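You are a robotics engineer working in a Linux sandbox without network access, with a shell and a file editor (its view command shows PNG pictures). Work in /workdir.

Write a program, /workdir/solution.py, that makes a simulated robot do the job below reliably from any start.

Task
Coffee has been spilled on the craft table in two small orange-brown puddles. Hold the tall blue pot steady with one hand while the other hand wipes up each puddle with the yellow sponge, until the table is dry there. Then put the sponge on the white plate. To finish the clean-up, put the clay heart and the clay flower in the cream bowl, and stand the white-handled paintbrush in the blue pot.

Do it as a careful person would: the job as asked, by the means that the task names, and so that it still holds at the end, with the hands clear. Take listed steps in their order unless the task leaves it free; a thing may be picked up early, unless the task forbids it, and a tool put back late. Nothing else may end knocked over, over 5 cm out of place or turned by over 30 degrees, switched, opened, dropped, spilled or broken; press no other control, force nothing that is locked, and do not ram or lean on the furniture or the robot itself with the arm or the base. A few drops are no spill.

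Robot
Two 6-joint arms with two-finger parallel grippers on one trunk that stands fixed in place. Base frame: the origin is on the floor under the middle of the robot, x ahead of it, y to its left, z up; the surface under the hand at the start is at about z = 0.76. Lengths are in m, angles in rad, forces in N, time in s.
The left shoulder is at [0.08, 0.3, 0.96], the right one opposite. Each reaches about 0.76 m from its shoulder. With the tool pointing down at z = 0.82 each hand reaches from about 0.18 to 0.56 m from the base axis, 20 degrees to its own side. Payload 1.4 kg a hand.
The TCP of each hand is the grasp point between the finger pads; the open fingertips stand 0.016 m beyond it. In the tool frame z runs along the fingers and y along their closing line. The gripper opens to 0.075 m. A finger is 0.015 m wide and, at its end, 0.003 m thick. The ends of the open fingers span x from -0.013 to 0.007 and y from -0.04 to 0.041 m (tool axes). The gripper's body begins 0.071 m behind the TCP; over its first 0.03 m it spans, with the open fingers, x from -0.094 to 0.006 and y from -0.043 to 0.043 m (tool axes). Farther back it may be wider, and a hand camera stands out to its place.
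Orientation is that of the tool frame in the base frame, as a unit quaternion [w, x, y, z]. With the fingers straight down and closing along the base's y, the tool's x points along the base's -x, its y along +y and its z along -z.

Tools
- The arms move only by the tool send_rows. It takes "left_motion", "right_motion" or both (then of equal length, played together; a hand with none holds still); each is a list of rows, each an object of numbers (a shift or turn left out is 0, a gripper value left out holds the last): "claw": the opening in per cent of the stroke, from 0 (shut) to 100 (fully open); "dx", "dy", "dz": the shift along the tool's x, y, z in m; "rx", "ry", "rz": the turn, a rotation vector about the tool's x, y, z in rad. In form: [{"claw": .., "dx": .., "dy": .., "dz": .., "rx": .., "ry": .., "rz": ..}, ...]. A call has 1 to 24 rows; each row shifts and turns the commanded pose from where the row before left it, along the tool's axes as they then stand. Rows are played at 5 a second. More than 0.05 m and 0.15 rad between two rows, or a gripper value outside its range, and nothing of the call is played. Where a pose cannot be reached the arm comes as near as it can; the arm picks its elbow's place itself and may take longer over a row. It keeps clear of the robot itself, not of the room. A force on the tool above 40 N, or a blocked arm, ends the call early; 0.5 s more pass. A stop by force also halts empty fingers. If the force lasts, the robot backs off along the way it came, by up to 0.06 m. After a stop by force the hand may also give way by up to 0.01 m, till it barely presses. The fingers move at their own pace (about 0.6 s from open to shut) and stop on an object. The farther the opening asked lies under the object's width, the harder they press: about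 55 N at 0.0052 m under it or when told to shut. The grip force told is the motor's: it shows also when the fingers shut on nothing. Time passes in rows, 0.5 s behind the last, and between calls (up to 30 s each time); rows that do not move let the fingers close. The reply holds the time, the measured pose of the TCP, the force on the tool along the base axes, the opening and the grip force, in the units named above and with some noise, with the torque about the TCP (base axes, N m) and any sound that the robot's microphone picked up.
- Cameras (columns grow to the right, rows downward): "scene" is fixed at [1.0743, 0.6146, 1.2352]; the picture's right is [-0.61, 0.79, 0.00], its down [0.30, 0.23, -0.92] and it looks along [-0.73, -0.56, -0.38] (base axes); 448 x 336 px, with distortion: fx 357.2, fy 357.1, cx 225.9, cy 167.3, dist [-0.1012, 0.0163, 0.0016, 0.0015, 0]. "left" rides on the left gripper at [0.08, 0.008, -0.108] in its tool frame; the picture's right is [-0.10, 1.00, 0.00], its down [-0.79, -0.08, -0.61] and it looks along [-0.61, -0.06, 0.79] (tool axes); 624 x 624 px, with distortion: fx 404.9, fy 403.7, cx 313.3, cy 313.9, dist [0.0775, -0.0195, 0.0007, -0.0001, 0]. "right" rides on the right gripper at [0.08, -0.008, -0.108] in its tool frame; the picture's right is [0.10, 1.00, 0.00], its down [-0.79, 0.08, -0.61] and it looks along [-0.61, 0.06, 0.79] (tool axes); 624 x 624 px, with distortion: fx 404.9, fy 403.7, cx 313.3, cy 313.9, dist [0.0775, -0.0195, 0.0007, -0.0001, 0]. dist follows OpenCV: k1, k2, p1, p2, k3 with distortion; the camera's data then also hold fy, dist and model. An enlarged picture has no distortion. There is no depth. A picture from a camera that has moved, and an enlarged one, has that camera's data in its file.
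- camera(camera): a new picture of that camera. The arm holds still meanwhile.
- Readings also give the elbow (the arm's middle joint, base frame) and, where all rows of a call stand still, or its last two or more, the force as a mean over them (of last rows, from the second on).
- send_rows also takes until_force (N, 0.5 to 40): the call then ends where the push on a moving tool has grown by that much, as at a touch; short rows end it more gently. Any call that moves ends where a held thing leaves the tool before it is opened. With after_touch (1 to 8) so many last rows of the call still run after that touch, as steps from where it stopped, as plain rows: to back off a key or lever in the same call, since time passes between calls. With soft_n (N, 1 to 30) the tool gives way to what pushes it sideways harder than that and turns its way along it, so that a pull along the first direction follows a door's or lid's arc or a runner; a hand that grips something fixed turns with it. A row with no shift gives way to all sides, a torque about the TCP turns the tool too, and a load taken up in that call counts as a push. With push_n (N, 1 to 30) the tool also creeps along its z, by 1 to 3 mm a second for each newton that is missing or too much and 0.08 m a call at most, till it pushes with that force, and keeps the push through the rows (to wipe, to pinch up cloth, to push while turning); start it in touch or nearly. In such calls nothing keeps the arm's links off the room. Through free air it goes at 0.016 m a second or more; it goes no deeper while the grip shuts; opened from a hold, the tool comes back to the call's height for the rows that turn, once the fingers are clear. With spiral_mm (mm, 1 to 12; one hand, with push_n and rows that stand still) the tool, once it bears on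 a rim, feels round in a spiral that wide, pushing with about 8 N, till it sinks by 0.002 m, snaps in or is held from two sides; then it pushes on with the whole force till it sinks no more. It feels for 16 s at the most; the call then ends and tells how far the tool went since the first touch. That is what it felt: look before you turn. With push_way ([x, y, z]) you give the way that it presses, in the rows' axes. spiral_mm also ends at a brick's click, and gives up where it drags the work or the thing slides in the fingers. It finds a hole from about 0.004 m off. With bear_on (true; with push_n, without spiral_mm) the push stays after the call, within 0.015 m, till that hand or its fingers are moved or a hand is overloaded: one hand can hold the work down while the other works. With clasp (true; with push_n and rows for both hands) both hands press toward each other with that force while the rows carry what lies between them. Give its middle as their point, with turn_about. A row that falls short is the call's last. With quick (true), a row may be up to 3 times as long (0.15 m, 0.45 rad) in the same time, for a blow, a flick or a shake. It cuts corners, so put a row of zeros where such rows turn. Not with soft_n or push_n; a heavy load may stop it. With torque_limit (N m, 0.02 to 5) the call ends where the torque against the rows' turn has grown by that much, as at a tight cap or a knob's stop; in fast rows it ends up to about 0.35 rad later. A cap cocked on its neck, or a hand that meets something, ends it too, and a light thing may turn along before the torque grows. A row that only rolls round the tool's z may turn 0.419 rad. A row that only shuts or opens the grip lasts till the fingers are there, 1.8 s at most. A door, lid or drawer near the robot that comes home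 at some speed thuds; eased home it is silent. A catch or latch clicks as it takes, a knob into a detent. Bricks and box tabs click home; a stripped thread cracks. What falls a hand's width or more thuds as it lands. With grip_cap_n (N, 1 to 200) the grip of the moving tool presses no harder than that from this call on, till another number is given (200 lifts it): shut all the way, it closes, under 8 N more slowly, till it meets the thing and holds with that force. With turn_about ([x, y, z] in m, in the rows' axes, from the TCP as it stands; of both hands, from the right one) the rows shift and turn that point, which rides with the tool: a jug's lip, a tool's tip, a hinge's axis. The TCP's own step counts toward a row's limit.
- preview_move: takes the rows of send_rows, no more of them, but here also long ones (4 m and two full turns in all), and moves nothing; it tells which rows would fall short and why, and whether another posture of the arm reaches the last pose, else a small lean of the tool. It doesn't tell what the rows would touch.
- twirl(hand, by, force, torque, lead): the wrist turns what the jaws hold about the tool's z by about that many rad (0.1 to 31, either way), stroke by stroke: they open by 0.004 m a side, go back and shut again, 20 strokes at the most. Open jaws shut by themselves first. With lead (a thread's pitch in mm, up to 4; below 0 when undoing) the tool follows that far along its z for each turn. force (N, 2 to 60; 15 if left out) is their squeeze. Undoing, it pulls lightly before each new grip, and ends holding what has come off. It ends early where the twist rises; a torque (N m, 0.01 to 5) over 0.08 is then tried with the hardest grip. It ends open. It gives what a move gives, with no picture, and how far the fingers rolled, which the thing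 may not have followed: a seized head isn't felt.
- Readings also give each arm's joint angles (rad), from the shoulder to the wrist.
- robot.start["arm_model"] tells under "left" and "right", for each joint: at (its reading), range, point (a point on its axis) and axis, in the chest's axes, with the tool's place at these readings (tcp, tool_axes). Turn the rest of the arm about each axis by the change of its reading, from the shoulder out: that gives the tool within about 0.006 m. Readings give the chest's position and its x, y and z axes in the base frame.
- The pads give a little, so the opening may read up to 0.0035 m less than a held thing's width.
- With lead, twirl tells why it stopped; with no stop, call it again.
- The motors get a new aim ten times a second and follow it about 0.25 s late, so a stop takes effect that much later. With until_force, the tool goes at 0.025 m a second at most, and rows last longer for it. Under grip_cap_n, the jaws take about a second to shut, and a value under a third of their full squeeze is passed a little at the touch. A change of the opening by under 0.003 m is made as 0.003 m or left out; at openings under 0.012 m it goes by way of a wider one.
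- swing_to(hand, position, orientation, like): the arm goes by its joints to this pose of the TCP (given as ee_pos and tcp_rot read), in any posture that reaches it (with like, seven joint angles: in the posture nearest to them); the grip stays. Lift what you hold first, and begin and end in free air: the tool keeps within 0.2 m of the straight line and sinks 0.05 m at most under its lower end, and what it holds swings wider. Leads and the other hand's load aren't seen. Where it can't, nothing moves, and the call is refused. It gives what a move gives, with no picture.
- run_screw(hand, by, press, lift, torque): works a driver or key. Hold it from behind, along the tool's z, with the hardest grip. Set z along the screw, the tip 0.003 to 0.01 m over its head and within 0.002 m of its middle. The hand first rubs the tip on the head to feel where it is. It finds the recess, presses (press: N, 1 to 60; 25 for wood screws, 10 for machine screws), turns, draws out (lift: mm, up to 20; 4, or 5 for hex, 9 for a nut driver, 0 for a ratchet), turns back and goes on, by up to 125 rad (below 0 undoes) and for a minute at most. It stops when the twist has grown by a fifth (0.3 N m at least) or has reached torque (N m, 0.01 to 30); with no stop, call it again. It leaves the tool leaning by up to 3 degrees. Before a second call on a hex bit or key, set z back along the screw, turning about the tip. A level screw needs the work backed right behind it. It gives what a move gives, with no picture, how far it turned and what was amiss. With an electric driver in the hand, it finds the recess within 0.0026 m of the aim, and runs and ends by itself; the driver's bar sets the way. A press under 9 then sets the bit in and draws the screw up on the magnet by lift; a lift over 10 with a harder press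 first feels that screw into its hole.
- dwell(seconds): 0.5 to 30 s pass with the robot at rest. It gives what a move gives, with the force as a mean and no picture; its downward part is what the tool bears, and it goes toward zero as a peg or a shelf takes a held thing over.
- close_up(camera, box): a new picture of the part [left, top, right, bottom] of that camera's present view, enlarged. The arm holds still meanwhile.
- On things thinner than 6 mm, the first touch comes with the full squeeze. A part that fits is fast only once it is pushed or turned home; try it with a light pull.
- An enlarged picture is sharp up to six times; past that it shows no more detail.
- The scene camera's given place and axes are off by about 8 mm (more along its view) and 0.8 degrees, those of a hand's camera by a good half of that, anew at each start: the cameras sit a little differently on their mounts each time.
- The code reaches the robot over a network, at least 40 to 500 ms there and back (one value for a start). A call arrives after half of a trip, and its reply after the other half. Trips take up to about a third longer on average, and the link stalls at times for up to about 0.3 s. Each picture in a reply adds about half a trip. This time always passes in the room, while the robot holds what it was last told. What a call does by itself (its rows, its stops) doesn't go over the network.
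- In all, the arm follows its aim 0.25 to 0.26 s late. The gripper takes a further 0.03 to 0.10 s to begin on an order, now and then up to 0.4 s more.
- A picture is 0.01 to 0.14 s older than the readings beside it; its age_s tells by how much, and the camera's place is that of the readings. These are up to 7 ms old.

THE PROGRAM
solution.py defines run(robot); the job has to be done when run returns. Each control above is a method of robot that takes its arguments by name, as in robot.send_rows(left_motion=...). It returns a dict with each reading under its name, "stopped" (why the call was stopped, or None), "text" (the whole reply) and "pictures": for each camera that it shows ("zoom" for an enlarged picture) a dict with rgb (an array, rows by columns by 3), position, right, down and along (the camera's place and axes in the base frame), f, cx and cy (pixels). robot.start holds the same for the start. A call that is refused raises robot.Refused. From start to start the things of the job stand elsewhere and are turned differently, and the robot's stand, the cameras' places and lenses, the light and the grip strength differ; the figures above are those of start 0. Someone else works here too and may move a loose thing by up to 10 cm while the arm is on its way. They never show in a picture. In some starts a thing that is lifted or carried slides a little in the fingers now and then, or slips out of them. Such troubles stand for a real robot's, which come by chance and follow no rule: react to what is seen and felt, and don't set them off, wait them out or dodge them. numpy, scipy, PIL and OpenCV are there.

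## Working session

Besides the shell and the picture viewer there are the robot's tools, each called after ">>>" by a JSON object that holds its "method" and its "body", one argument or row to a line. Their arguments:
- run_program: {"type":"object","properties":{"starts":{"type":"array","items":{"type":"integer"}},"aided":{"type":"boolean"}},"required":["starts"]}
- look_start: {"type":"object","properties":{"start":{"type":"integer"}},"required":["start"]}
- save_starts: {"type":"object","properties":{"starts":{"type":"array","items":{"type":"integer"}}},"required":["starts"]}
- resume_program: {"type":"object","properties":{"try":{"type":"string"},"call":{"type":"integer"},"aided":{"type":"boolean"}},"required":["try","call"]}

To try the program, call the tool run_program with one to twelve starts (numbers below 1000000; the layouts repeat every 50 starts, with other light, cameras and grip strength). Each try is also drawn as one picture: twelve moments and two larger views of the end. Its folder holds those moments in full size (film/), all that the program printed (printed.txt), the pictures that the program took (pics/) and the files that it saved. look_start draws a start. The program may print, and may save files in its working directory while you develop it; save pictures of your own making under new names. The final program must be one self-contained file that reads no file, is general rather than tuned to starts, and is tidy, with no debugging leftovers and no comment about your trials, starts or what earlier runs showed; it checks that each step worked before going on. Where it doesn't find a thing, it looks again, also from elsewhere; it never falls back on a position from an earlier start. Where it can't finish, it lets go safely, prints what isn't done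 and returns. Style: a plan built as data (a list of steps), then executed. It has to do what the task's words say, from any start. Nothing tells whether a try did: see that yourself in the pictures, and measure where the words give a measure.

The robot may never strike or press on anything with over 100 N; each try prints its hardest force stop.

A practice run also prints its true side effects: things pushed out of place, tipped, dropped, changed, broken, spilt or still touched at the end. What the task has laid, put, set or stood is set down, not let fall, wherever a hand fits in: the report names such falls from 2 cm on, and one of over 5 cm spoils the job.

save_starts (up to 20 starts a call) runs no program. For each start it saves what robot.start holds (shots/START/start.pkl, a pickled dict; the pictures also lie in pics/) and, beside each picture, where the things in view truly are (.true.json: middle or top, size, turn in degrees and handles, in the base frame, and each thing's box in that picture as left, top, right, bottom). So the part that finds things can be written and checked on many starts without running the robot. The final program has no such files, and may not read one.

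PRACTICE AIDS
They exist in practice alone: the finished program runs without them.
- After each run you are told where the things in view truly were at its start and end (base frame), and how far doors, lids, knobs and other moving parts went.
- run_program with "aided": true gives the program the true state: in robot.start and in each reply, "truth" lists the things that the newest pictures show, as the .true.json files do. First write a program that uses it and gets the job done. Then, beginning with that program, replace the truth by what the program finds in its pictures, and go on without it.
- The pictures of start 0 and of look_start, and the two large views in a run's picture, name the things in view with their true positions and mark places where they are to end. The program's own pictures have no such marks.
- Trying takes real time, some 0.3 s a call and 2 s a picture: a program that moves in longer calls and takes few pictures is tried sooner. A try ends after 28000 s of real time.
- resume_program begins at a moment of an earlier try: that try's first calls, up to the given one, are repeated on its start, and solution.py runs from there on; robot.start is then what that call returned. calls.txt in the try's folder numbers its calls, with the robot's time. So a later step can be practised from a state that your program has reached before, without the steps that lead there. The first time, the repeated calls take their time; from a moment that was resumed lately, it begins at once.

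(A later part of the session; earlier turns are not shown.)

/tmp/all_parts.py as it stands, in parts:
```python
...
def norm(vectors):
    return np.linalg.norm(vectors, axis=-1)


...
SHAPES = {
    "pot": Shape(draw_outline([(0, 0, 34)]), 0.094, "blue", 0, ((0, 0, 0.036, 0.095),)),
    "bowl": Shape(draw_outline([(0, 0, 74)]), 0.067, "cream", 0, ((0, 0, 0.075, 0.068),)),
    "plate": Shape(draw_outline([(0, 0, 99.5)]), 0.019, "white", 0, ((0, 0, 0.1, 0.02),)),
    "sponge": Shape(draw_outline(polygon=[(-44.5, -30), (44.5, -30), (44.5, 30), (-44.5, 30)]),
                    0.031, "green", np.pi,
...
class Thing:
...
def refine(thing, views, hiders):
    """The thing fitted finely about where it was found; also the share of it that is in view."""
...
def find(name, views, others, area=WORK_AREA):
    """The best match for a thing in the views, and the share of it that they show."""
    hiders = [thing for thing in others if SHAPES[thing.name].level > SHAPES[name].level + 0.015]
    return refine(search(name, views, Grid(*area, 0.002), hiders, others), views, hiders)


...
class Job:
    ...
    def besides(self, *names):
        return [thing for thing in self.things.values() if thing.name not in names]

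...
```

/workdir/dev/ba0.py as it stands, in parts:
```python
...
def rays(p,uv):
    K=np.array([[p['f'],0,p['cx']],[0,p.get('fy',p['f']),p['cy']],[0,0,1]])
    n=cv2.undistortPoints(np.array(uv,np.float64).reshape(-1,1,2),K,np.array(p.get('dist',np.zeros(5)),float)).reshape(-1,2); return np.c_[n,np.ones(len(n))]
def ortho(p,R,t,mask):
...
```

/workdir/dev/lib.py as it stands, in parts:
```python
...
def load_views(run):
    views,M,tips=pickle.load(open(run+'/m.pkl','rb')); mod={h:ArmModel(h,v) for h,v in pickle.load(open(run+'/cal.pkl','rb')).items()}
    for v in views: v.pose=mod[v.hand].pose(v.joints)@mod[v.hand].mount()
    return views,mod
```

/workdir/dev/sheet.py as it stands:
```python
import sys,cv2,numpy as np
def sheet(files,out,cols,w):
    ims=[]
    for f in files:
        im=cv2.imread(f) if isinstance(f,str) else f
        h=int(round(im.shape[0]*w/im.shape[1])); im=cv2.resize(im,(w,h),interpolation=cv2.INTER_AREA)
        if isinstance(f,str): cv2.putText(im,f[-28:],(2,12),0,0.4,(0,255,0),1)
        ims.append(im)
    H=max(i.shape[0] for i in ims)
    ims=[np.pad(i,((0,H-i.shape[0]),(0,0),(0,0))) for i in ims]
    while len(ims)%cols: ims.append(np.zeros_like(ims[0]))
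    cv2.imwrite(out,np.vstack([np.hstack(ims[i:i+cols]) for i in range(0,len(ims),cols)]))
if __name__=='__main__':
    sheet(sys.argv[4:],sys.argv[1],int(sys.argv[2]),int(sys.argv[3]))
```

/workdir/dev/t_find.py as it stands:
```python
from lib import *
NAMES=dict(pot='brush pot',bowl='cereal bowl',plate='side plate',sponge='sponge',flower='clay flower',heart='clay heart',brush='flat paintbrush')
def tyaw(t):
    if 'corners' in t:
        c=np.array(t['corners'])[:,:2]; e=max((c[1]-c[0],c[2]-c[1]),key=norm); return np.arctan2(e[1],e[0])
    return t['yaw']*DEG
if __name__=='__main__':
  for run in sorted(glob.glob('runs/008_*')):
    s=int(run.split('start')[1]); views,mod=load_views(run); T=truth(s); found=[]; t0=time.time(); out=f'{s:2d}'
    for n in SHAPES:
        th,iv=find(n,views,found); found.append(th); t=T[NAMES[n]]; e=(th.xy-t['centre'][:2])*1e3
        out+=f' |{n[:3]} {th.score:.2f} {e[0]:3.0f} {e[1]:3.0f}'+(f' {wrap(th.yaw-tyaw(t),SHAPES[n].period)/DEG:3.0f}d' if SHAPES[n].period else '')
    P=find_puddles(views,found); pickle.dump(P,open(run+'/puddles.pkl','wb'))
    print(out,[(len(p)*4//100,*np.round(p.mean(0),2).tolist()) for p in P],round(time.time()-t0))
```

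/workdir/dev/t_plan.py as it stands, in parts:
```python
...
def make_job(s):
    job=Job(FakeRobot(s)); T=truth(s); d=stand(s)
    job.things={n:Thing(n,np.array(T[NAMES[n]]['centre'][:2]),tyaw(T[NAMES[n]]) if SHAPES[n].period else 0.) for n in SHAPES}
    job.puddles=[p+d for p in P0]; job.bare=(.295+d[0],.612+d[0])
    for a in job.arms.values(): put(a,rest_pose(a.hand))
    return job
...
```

```bash
cd /workdir && sed -e "s/'name': //; s/np.float64//g; s/array//g; s/{'grip_cap_n'/{/; s/'size': \[[^]]*\], //" runs/011_start26/printed.txt | head -150 | cut -c1-250 | awk '!/ n=1 /'
```

```text
  #1 3.3 r n=13 [0.2997, -0.3639, 0.9787] F [2.6, -2.0, 0.6] w 0.075 0.1   
TAKE sponge 1.7278297932652245 0.06 25.000000000000004 [-0.0048  0.      0.0282]
  #2 7.3 l n=14 [0.4189, 0.136, 0.8444] F [-0.4, -0.2, 1.9] w 0.075 0.1   
  #3 8.5 l n=2 [0.4189, 0.136, 0.8443] F [-0.6, -1.1, 1.6] w 0.075 0.0 {: 200}  
Thing(name='sponge', xy=([0.436, 0.142]), yaw=0.08964671632148663, score=1.0) Thing(name='sponge', xy=([0.4392, 0.1408]), yaw=(0.10158194766286635), score=(0.7967914520694829)) 1.0
  #5 10.5 l n=3 [0.4332, 0.1393, 0.8115] F [-3.7, 1.3, 0.4] w 0.075 0.1   
  #7 13.0 l n=4 [0.4416, 0.1366, 0.788] F [-2.7, 1.4, 1.4] w 0.075 0.0   
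miss [ 0.0008 -0.0005 -0.0007]
  #9 19.4 l n=2 [0.4399, 0.1395, 0.7854] F [-1.4, 1.1, 2.5] w 0.0302 12.7 {: 20}  
  #11 23.1 l n=9 [0.4206, 0.1383, 0.8355] F [5.9, -3.1, -0.6] w 0.0301 11.2   
{'sponge', 'centre': [0.419, 0.141, 0.822], 'corners': [[0.381, 0.104, 0.81], [0.461, 0.112, 0.812], [0.455, 0.177, 0.811], [0.375, 0.169, 0.811]], 'top_z': 0.842}
TAKE pot 0.012102438496197819 0.005 5.000000000000002 [-0.027   0.0197  0.0885]
  #13 27.4 r n=15 [0.4438, -0.2793, 0.911] F [-4.6, -1.0, -0.9] w 0.075 0.0   
  #14 29.0 r n=2 [0.4451, -0.2787, 0.9118] F [-5.7, -0.2, -0.5] w 0.031 0.1 {: 200}  
Thing(name='pot', xy=([ 0.481, -0.293]), yaw=0.0, score=1.0) Thing(name='pot', xy=([ 0.481 , -0.2954]), yaw=0.0, score=(0.9457815629410624)) 0.8720415
  #16 30.8 r n=3 [0.4567, -0.2724, 0.8808] F [-2.2, -0.6, 0.8] w 0.031 0.1   
  #18 33.4 r n=4 [0.455, -0.2717, 0.8505] F [2.0, -0.8, 1.1] w 0.031 0.1   
miss [-0.0004  0.0004  0.0004]
  #19 36.1 r n=2 [0.4537, -0.2717, 0.848] F [-0.3, -0.2, 1.8] w 0.0077 41.7 {: 20}  
  #21 40.0 l n=13 [0.4193, 0.0031, 0.8184] F [-2.5, 3.0, 0.2] w 0.0238 16.2   
  #22 41.8 l n=5 [0.4234, -0.0011, 0.7914] F [1.8, -1.1, 4.4] w 0.0238 16.2   
  #23 44.9 l n=12 [0.4065, 0.0073, 0.8952] F [0.2, 0.7, -3.1] w 0.0238 16.5   
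  #25 49.4 l n=16 [0.42, -0.0023, 0.7906] F [-2.1, 1.4, 6.0] w 0.0238 17.2   
  #26 53.8 l n=18 [0.4384, 0.0037, 0.7892] F [4.5, -0.7, 2.0] w 0.0238 17.0   
{'sponge', 'centre': [0.441, 0.011, 0.778], 'corners': [[0.468, -0.031, 0.766], [0.488, 0.029, 0.771], [0.416, 0.056, 0.769], [0.39, -0.003, 0.788]], 'top_z': 0.797}
  #28 57.3 l n=12 [0.4061, 0.0089, 0.894] F [1.9, -0.7, -1.7] w 0.0238 16.3   
  #30 61.7 l n=16 [0.42, -0.0015, 0.7912] F [-3.3, 1.0, 5.3] w 0.0238 17.2   
  #31 66.1 l n=18 [0.4385, 0.0047, 0.7891] F [5.2, -1.1, 2.8] w 0.0238 16.5   
  #32 69.3 l n=12 [0.4058, 0.0089, 0.8939] F [-0.9, 2.2, -4.1] w 0.0238 16.5   
  #34 73.6 l n=16 [0.42, -0.0013, 0.791] F [-3.6, 3.1, 5.5] w 0.0238 17.4   
  #35 78.0 l n=18 [0.4381, 0.0055, 0.789] F [4.2, -0.7, 3.0] w 0.0238 16.7   
  #36 81.7 l n=12 [0.4062, 0.0099, 0.8952] F [0.3, 0.6, -1.0] w 0.0236 16.4   
  #38 85.7 l n=14 [0.531, 0.0712, 0.8198] F [-4.4, 2.2, -0.5] w 0.0236 16.5   
  #39 87.7 l n=6 [0.5372, 0.0678, 0.7899] F [-1.2, 1.2, 5.5] w 0.0238 17.1   
  #40 90.8 l n=12 [0.5196, 0.0757, 0.8935] F [0.2, 1.3, -0.9] w 0.0236 16.3   
  #42 95.4 l n=17 [0.5367, 0.0694, 0.7897] F [-3.5, 1.0, 5.6] w 0.0238 16.9   
  #43 99.4 l n=16 [0.5502, 0.0775, 0.7874] F [7.1, -1.9, 3.9] w 0.0239 17.5   
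{'sponge', 'centre': [0.551, 0.084, 0.777], 'corners': [[0.583, 0.046, 0.766], [0.594, 0.108, 0.768], [0.517, 0.124, 0.768], [0.503, 0.061, 0.789]], 'top_z': 0.796}
  #45 103.0 l n=12 [0.5208, 0.0774, 0.8926] F [0.3, -0.6, -2.0] w 0.0236 16.5   
  #47 107.5 l n=17 [0.537, 0.0703, 0.7897] F [-4.5, 1.6, 5.9] w 0.0238 17.4   
  #48 111.5 l n=16 [0.5505, 0.0773, 0.7874] F [5.3, -0.8, 3.4] w 0.0239 17.5   
  #49 114.7 l n=12 [0.5201, 0.0773, 0.8933] F [5.0, -3.1, -1.9] w 0.0236 16.4   
  #51 119.3 l n=17 [0.5373, 0.07, 0.7901] F [-3.5, 1.3, 6.0] w 0.0238 17.0   
  #52 123.3 l n=16 [0.5503, 0.0775, 0.7873] F [6.3, -1.7, 3.6] w 0.0239 17.9   
  #53 126.5 l n=12 [0.5212, 0.0787, 0.8933] F [-0.2, 0.2, -2.3] w 0.0236 15.9   
  #55 128.3 r n=2 [0.4535, -0.2709, 0.848] F [-0.6, 0.5, 0.6] w 0.0296 0.0 {: 200}  
  #56 130.3 r n=6 [0.4433, -0.2797, 0.9022] F [1.1, 0.5, -1.5] w 0.0296 0.1   
PUT 0.4920909577269637
  #57 135.7 l n=23 [0.5026, 0.3795, 0.8241] F [3.9, 1.3, -1.0] w 0.0236 16.6   
{'sponge', 'centre': [0.501, 0.379, 0.81], 'corners': [[0.46, 0.346, 0.798], [0.537, 0.347, 0.8], [0.538, 0.411, 0.8], [0.461, 0.412, 0.8]], 'top_z': 0.831} [0.505  0.3789 0.7982]
  #60 137.6 l n=2 [0.5067, 0.3809, 0.8125] F [1.9, -0.2, 1.6] w 0.0236 15.9   
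  #61 139.0 l n=3 [0.5059, 0.3806, 0.7979] F [0.1, -0.2, 3.0] w 0.0238 16.4   
miss [0.0015 0.0001 0.0012]
{'sponge', 'centre': [0.504, 0.379, 0.785], 'corners': [[0.463, 0.347, 0.772], [0.541, 0.347, 0.776], [0.543, 0.411, 0.775], [0.464, 0.412, 0.774]], 'top_z': 0.804}
  #64 142.2 l n=2 [0.5063, 0.3799, 0.7973] F [2.7, 0.3, 1.2] w 0.0701 0.0 {: 200}  
  #65 143.8 l n=4 [0.5024, 0.3793, 0.8229] F [0.0, -0.5, -2.9] w 0.0701 0.1   
{'sponge', 'centre': [0.505, 0.38, 0.782], 'corners': [[0.46, 0.35, 0.769], [0.55, 0.35, 0.769], [0.55, 0.409, 0.769], [0.461, 0.41, 0.769]], 'top_z': 0.798}
  #67 147.8 l n=14 [0.3055, 0.3608, 0.9736] F [3.7, 0.2, 1.1] w 0.0701 0.1   
TAKE heart 3.1305245652468363 0.0565464676704266 15.000000000000014 [0.0003 0.015  0.0181]
  #68 153.1 r n=18 [0.5446, -0.2264, 0.8444] F [-6.5, -0.8, 0.0] w 0.0296 0.1   
  #69 154.4 r n=2 [0.5471, -0.2262, 0.8446] F [-2.0, -0.4, 0.4] w 0.0746 0.1 {: 200}  
Thing(name='heart', xy=([ 0.572, -0.231]), yaw=1.6231562043547265, score=1.0) Thing(name='heart', xy=([ 0.5672, -0.2318]), yaw=(1.6181585412444575), score=(0.9300563945037977)) 1.0
  #71 156.4 r n=3 [0.5528, -0.2271, 0.8133] F [-4.2, -0.2, 1.8] w 0.0746 0.0   
  #73 159.0 r n=4 [0.5614, -0.2264, 0.7899] F [-0.3, 0.7, 2.5] w 0.0746 0.2   
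miss [-0.0007 -0.0004 -0.0017]
  #76 162.9 r n=2 [0.5555, -0.2282, 0.7834] F [0.2, 0.4, 1.8] w 0.0559 26.4 {: 30}  
  #78 166.1 r n=10 [0.5422, -0.228, 0.8351] F [6.2, 0.4, -1.1] w 0.0559 26.4   
{'clay heart', 'centre': [0.558, -0.233, 0.816], 'yaw': 93.0, 'tilt': 0, 'foot_top_z': [0.81, 0.823]}
PUT 1.7563576499446842
  #80 172.1 r n=24 [0.4969, -0.4227, 0.9212] F [-2.1, 0.8, -0.8] w 0.0559 26.3   
  #81 174.5 r n=8 [0.4882, -0.4448, 0.8839] F [3.4, 0.4, 0.4] w 0.0559 26.6   
{'clay heart', 'centre': [0.501, -0.426, 0.864], 'yaw': 135.0, 'tilt': 12, 'foot_top_z': [0.853, 0.876]} [ 0.4969 -0.4327  0.8597]
  #84 177.3 r n=6 [0.4914, -0.4457, 0.8361] F [4.0, -0.2, 0.4] w 0.0559 26.6   
  #85 178.8 r n=4 [0.4893, -0.4445, 0.8058] F [-4.9, 1.4, 2.1] w 0.0559 26.4   
miss [-0.0011  0.0009  0.0011]
{'clay heart', 'centre': [0.502, -0.427, 0.787], 'yaw': 135.0, 'tilt': 12, 'foot_top_z': [0.775, 0.799]}
  #87 180.6 r n=2 [0.4895, -0.4446, 0.8054] F [0.4, 0.2, 0.6] w 0.067 0.1 {: 200}  
  #88 182.8 r n=7 [0.4862, -0.4434, 0.8753] F [0.1, 0.3, -3.5] w 0.067 0.0   
{'clay heart', 'centre': [0.503, -0.426, 0.774], 'yaw': 134.0, 'tilt': 0, 'foot_top_z': [0.768, 0.78]}
TAKE flower 2.474990172607736 0.0523507191177366 25.000000000000004 [ 0.0256 -0.0146  0.0182]
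  #90 189.3 r n=24 [0.5408, -0.1005, 0.9366] F [-2.6, -2.5, 1.1] w 0.067 0.1   
  #91 191.2 r n=6 [0.5447, -0.0974, 0.8521] F [1.5, -0.7, 0.6] w 0.067 0.0   
  #92 192.4 r n=2 [0.5442, -0.0978, 0.8513] F [1.3, 0.3, 1.6] w 0.0749 0.1 {: 200}  
Thing(name='flower', xy=([ 0.581, -0.13 ]), yaw=3.141592653589793, score=1.0) Thing(name='flower', xy=([ 0.5766, -0.13  ]), yaw=(3.151394892702565), score=(0.7166003136805447)) 0.99999905
  #94 194.4 r n=3 [0.5517, -0.1027, 0.8192] F [-6.9, -3.2, 1.3] w 0.0749 0.1   
  #97 197.8 r n=3 [0.5545, -0.1047, 0.79] F [0.7, 0.3, 2.3] w 0.0749 0.0   
miss [0.0007 0.0001 0.0013]
  #98 199.6 r n=2 [0.5541, -0.1051, 0.7888] F [0.1, -0.1, 2.7] w 0.0533 42.1 {: 45}  
  #100 202.5 r n=9 [0.5368, -0.1002, 0.8324] F [6.0, 2.5, -1.8] w 0.0533 41.7   
{'clay flower', 'centre': [0.565, -0.127, 0.819], 'yaw': 179.0, 'tilt': 1, 'foot_top_z': [0.8, 0.837]}
PUT 1.1111975574643531
  #102 208.6 r n=24 [0.4825, -0.4156, 0.9614] F [5.0, -1.7, 1.9] w 0.0533 42.3   
  #103 210.9 r n=8 [0.4823, -0.4158, 0.8922] F [1.0, -0.6, 1.0] w 0.0533 41.5   
{'clay flower', 'centre': [0.499, -0.435, 0.878], 'yaw': 149.0, 'tilt': 9, 'foot_top_z': [0.852, 0.903]} [ 0.4955 -0.4323  0.863 ]
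  #106 213.5 r n=4 [0.483, -0.4164, 0.8456] F [-0.3, 0.9, 0.7] w 0.0533 42.0   
  #107 215.1 r n=4 [0.4859, -0.4163, 0.819] F [0.5, 1.1, 2.0] w 0.0533 41.7   
miss [0.0004 0.0005 0.0001]
{'clay flower', 'centre': [0.503, -0.435, 0.805], 'yaw': 149.0, 'tilt': 9, 'foot_top_z': [0.78, 0.831]}
  #109 216.8 r n=2 [0.4859, -0.4165, 0.819] F [-1.8, 0.2, 1.0] w 0.0623 0.1 {: 200}  
  #110 219.0 r n=7 [0.4812, -0.4151, 0.8811] F [-1.9, 1.0, -4.2] w 0.0623 0.1   
{'clay flower', 'centre': [0.502, -0.434, 0.798], 'yaw': 149.0, 'tilt': 1, 'foot_top_z': [0.779, 0.816]}
TAKE brush 0.8905792743348373 0.007 -4.999999999999988 [0.0337 0.     0.0166]
  #112 225.1 r n=24 [0.5152, -0.1195, 0.8701] F [2.7, 0.0, 2.4] w 0.0623 0.1   
  #113 226.3 r n=2 [0.5147, -0.1193, 0.8497] F [-3.0, -0.3, 0.5] w 0.0623 0.0   
  #114 227.7 r n=2 [0.515, -0.1195, 0.8483] F [1.6, 0.6, 1.3] w 0.0334 0.1 {: 200}  
Thing(name='brush', xy=([ 0.512, -0.1  ]), yaw=-1.6231562043547265, score=1.0) Thing(name='brush', xy=([ 0.5096, -0.1024]), yaw=(4.663030571874426), score=(0.6810423813022359)) 0.8070259
  #116 230.2 r n=4 [0.513, -0.1299, 0.8128] F [2.2, 0.1, 1.1] w 0.0334 0.1   
  #119 233.6 r n=3 [0.514, -0.1297, 0.786] F [-3.7, -0.5, 1.3] w 0.0334 0.0   
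miss [0.0011 0.0009 0.0009]
  #121 236.7 r n=2 [0.5127, -0.1296, 0.7828] F [-1.1, -0.9, 2.2] w 0.0061 47.2 {: 45}  
  #123 239.6 r n=9 [0.507, -0.1231, 0.834] F [0.8, -1.1, -1.5] w 0.0061 47.4   
{'flat paintbrush', 'centre': [0.506, -0.095, 0.813], 'yaw': -93.0, 'tilt': 1, 'foot_top_z': [0.809, 0.818]}
PUT 0.3571396698382254
  #125 245.6 r n=24 [0.5257, -0.1998, 0.9604] F [4.3, 0.7, 0.3] w 0.0061 46.9   
  #126 251.0 r n=23 [0.4684, -0.2855, 1.0279] F [0.0, 0.0, 1.7] w 0.0061 47.6   
{'flat paintbrush', 'centre': [0.488, -0.296, 0.971], 'yaw': 0.0, 'tilt': 84, 'foot_top_z': [0.878, 1.064]} [ 0.4912 -0.2976  0.9753]
  #129 254.2 r n=8 [0.4705, -0.2847, 0.9502] F [-0.1, 0.0, 3.4] w 0.0061 47.4   
  #130 256.2 r n=6 [0.4685, -0.2848, 0.911] F [-3.3, -0.2, 4.7] w 0.0061 47.2   
miss [0.0012 0.0003 0.0026]
{'flat paintbrush', 'centre': [0.49, -0.296, 0.857], 'yaw': 0.0, 'tilt': 84, 'foot_top_z': [0.764, 0.95]}
  #135 260.9 r n=2 [0.4671, -0.2856, 0.9025] F [-0.9, 0.2, 2.4] w 0.0172 0.1 {: 200}  
  #136 262.9 r n=6 [0.4206, -0.2538, 0.9169] F [2.7, 0.4, -2.2] w 0.0172 0.1   
{'flat paintbrush', 'centre': [0.502, -0.289, 0.844], 'yaw': 6.0, 'tilt': 74, 'foot_top_z': [0.763, 0.926]}
  #138 268.9 r n=24 [0.3543, -0.3627, 0.944] F [-4.8, 1.5, -3.4] w 0.0172 0.1   
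  #139 270.9 r n=6 [0.299, -0.3652, 0.9746] F [0.0, 0.4, -1.5] w 0.0172 0.0   
cpu 5.197200625
```

```bash
cd /workdir && ls runs/011_start26/pics/*.png | wc -l; python3 dev/sheet.py /tmp/a.png 6 300 $(ls runs/011_start26/pics/*.png | sed -n 4,21p)
```

```text
43
```

View /tmp/a.png

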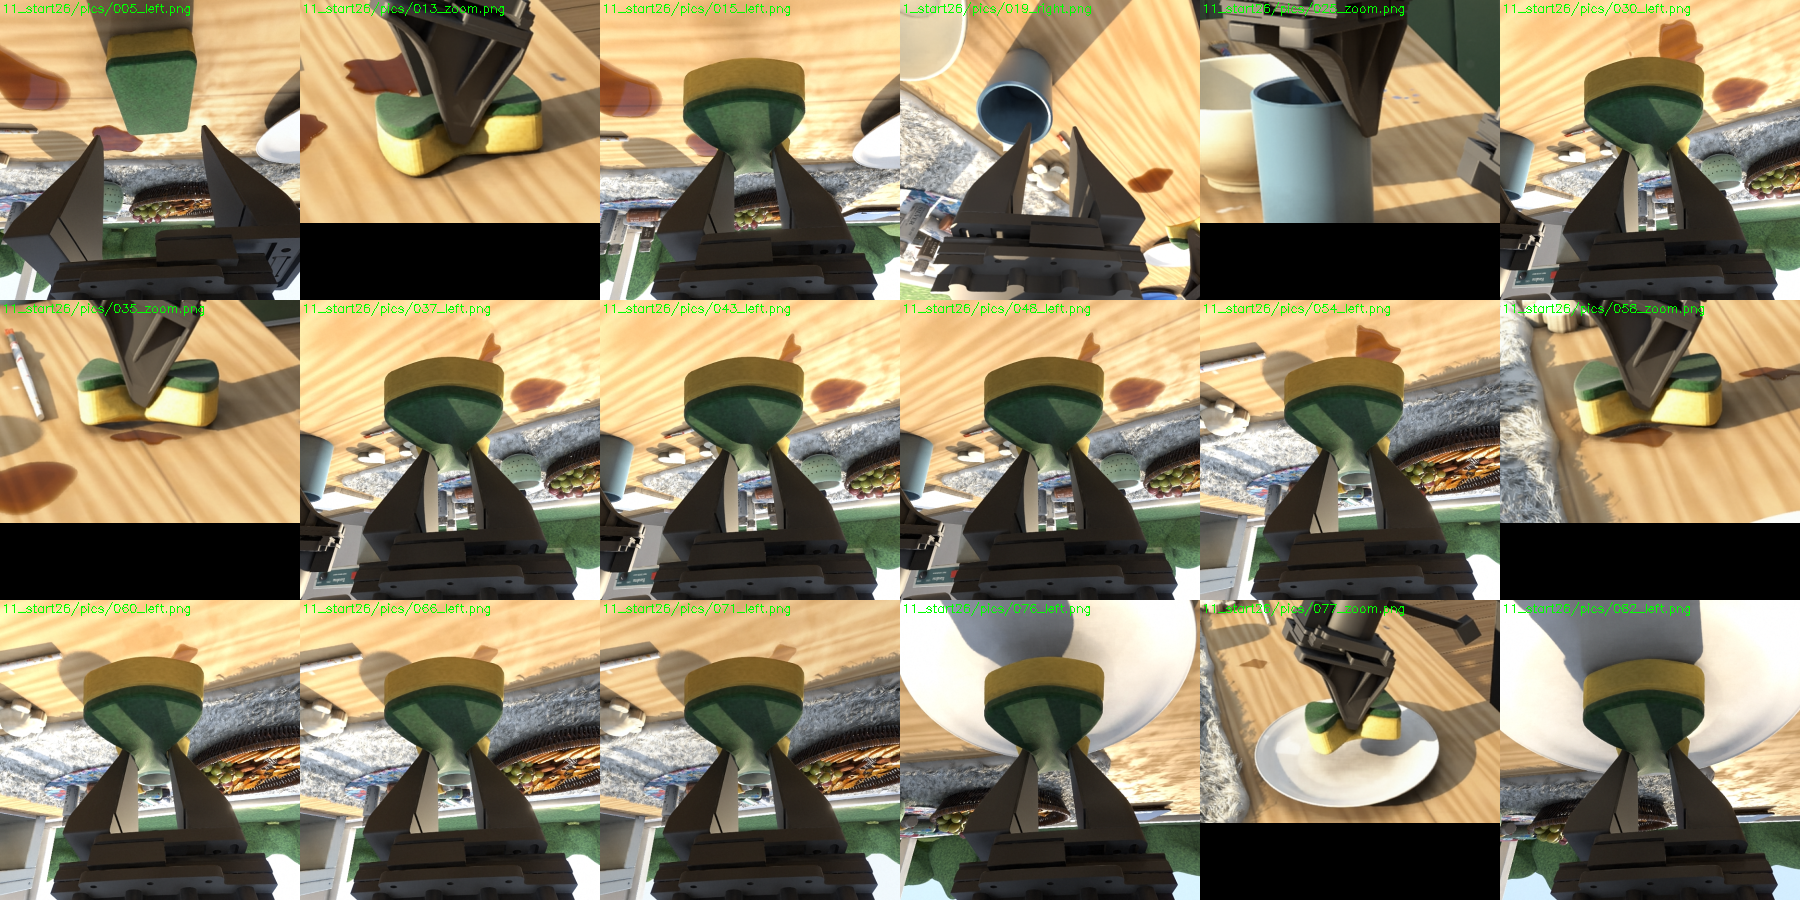

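```bash
cd /workdir
python3 dev/sheet.py /tmp/a.png 7 270 $(ls runs/011_start26/pics/*.png | sed -n 23,43p)
```

```text
(no output)
```

View /tmp/a.png

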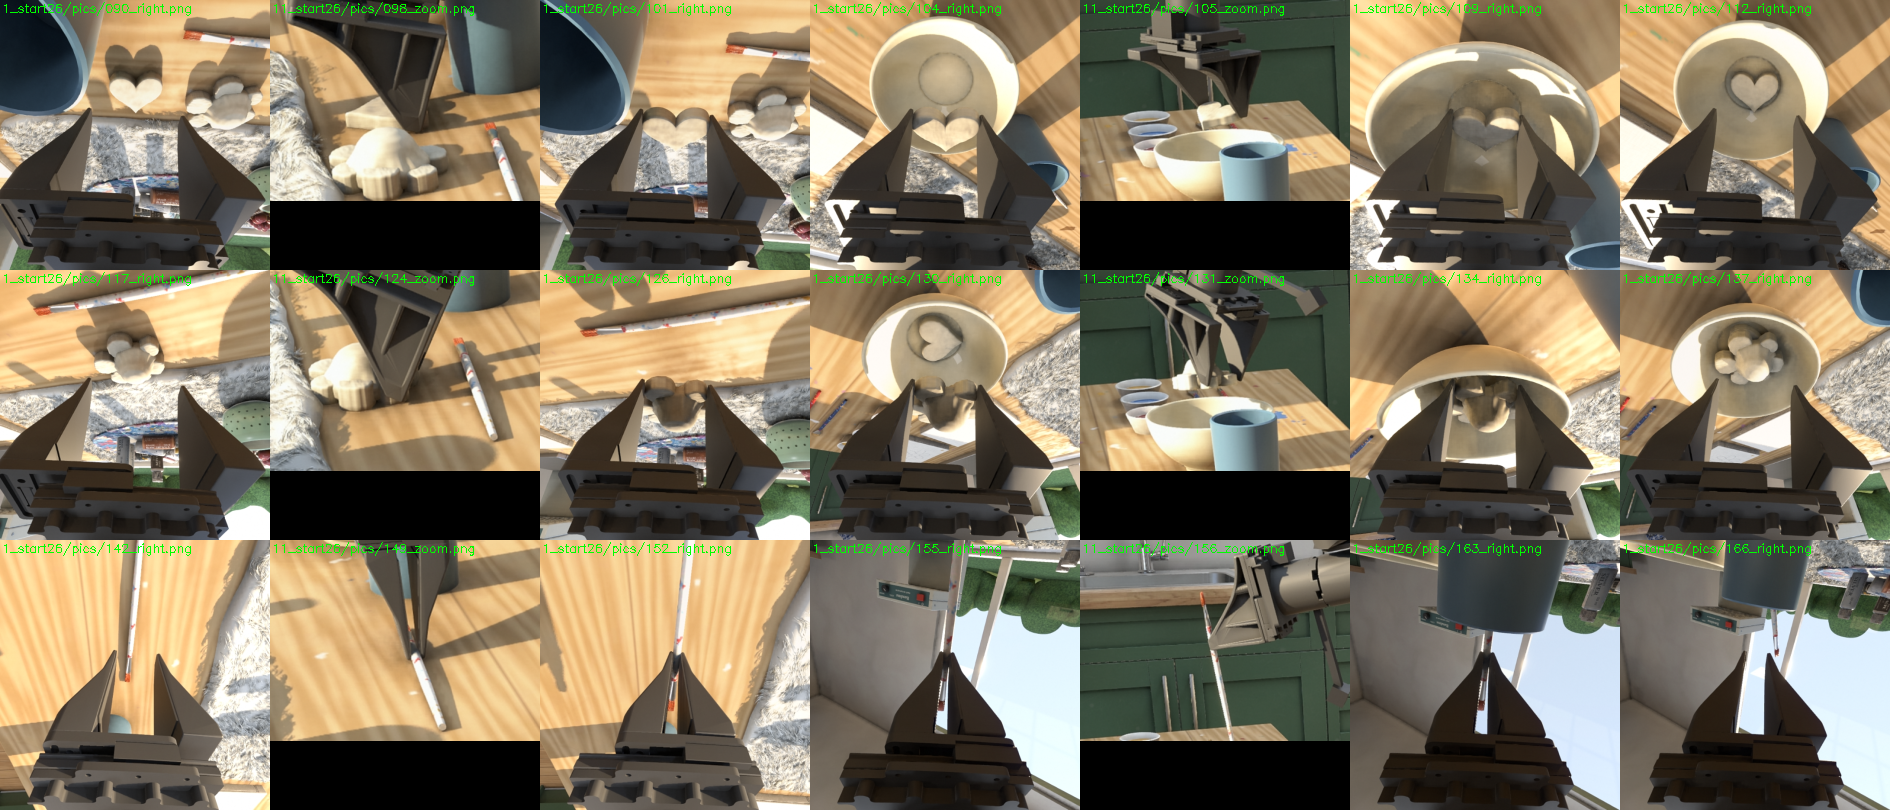

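```bash
cd /workdir && cat > dev/t_false.py <<'E'
from t_plan import *
R={n:[] for n in SHAPES}; F={n:[] for n in SHAPES}
for run in sorted(glob.glob('runs/008_*'))[int(sys.argv[1])::2]:
    s=int(run.split('start')[1]); views,mod=load_views(run); job=make_job(s)
    for n,t in job.things.items():
        for v in views[1::2]:
            th,iv=refine(t,[v],[o for o in job.besides(n) if SHAPES[o.name].level>SHAPES[n].level+.015])
            if iv<.6: continue
            area=(t.xy-.2,t.xy+.2)
            th,iv=find(n,[v],job.besides(n),area); ok=norm(th.xy-t.xy)<.012
            if ok: R[n].append(th.score/iv); th,iv=find(n,[v],job.besides(n)+[Thing(n,t.xy+d,t.yaw) for d in ((0,0),(.01,0),(-.01,0),(0,.01),(0,-.01))],area)
            else: print('miss',s,n,th,iv,t.xy)
            if iv>.6: F[n].append(th.score/iv)
for n in R: print(n,len(R[n]),'true',np.sort(R[n])[:7].round(2),'false',np.sort(F[n])[-6:].round(2))
E
export OMP_NUM_THREADS=1; (python3 dev/t_false.py 0 > /tmp/o0 &  sleep 2; python3 dev/t_false.py 1 > /tmp/o1; wait); cat /tmp/o0 /tmp/o1 | sed 's/np.float[0-9]*//g'
```

```text
miss 0 brush Thing(name='brush', xy=array([ 0.4138, -0.3282]), yaw=(6.220897509105705), score=(0.7720015836001906)) 0.97028565 [ 0.397 -0.325]
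miss 0 brush Thing(name='brush', xy=array([ 0.4222, -0.329 ]), yaw=(6.225195960456205), score=(0.7358757289764173)) 0.968182 [ 0.397 -0.325]
miss 3 brush Thing(name='brush', xy=array([ 0.424 , -0.1768]), yaw=(0.41236821531616663), score=(0.7497844731870306)) 0.97974753 [ 0.41  -0.182]
miss 38 flower Thing(name='flower', xy=array([ 0.6524, -0.1498]), yaw=(0.2862755004170309), score=(0.4995284871683248)) 0.8785838 [ 0.658 -0.133]
pot 14 true [0.94 0.97 1.05 1.06 1.06 1.06 1.06] false [0.26 0.29 0.32 0.32 0.33 0.36]
bowl 9 true [0.71 0.79 0.85 0.87 0.88 0.89 0.9 ] false [0.39 0.4  0.42 0.46 0.53 0.68]
plate 9 true [0.94 0.94 0.98 1.   1.02 1.04 1.04] false [0.15 0.16 0.18 0.19 0.27 0.35]
sponge 15 true [0.8  0.83 0.9  0.9  0.9  0.92 0.92] false [0.34 0.35 0.36 0.37 0.42 0.42]
flower 11 true [0.64 0.71 0.72 0.72 0.72 0.73 0.74] false [0.41 0.41 0.43 0.45 0.45 0.57]
heart 19 true [0.89 0.9  0.94 0.94 0.95 0.95 0.95] false [0.54 0.54 0.56 0.57 0.62 0.68]
brush 15 true [0.61 0.75 0.81 0.84 0.85 0.85 0.86] false [0.35 0.44 0.47 0.76 0.77 0.8 ]
miss 34 flower Thing(name='flower', xy=array([ 0.684 , -0.0262]), yaw=(1.3080932113752226), score=(0.39251313488566175)) 0.9102838 [ 0.55  -0.123]
miss 4 brush Thing(name='brush', xy=array([ 0.5594, -0.1528]), yaw=(4.680224377276427), score=(0.4418138481175212)) 0.6072581 [ 0.563 -0.124]
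miss 8 brush Thing(name='brush', xy=array([ 0.4484, -0.2372]), yaw=(3.628304916513112), score=(0.556238941771592)) 0.8420156 [ 0.472 -0.222]
miss 8 brush Thing(name='brush', xy=array([ 0.4516, -0.2348]), yaw=(0.45436606026196286), score=(0.5748720234902708)) 0.6575892 [ 0.472 -0.222]
pot 14 true [0.94 0.99 1.02 1.03 1.04 1.05 1.06] false [0.23 0.25 0.25 0.25 0.29 0.32]
bowl 12 true [0.73 0.78 0.79 0.83 0.86 0.86 0.87] false [0.35 0.38 0.45 0.48 0.51 0.61]
plate 11 true [0.89 0.97 0.99 0.99 1.   1.01 1.01] false [0.15 0.17 0.19 0.21 0.26 0.28]
sponge 18 true [0.78 0.82 0.84 0.86 0.86 0.86 0.87] false [0.36 0.36 0.36 0.36 0.43 0.44]
flower 10 true [0.57 0.65 0.66 0.67 0.68 0.69 0.7 ] false [0.41 0.41 0.42 0.43 0.51 0.54]
heart 20 true [0.75 0.8  0.81 0.91 0.91 0.91 0.93] false [0.52 0.53 0.54 0.56 0.56 0.58]
brush 15 true [0.75 0.85 0.87 0.96 0.96 0.96 0.97] false [0.42 0.48 0.55 0.66 0.73 0.87]
```

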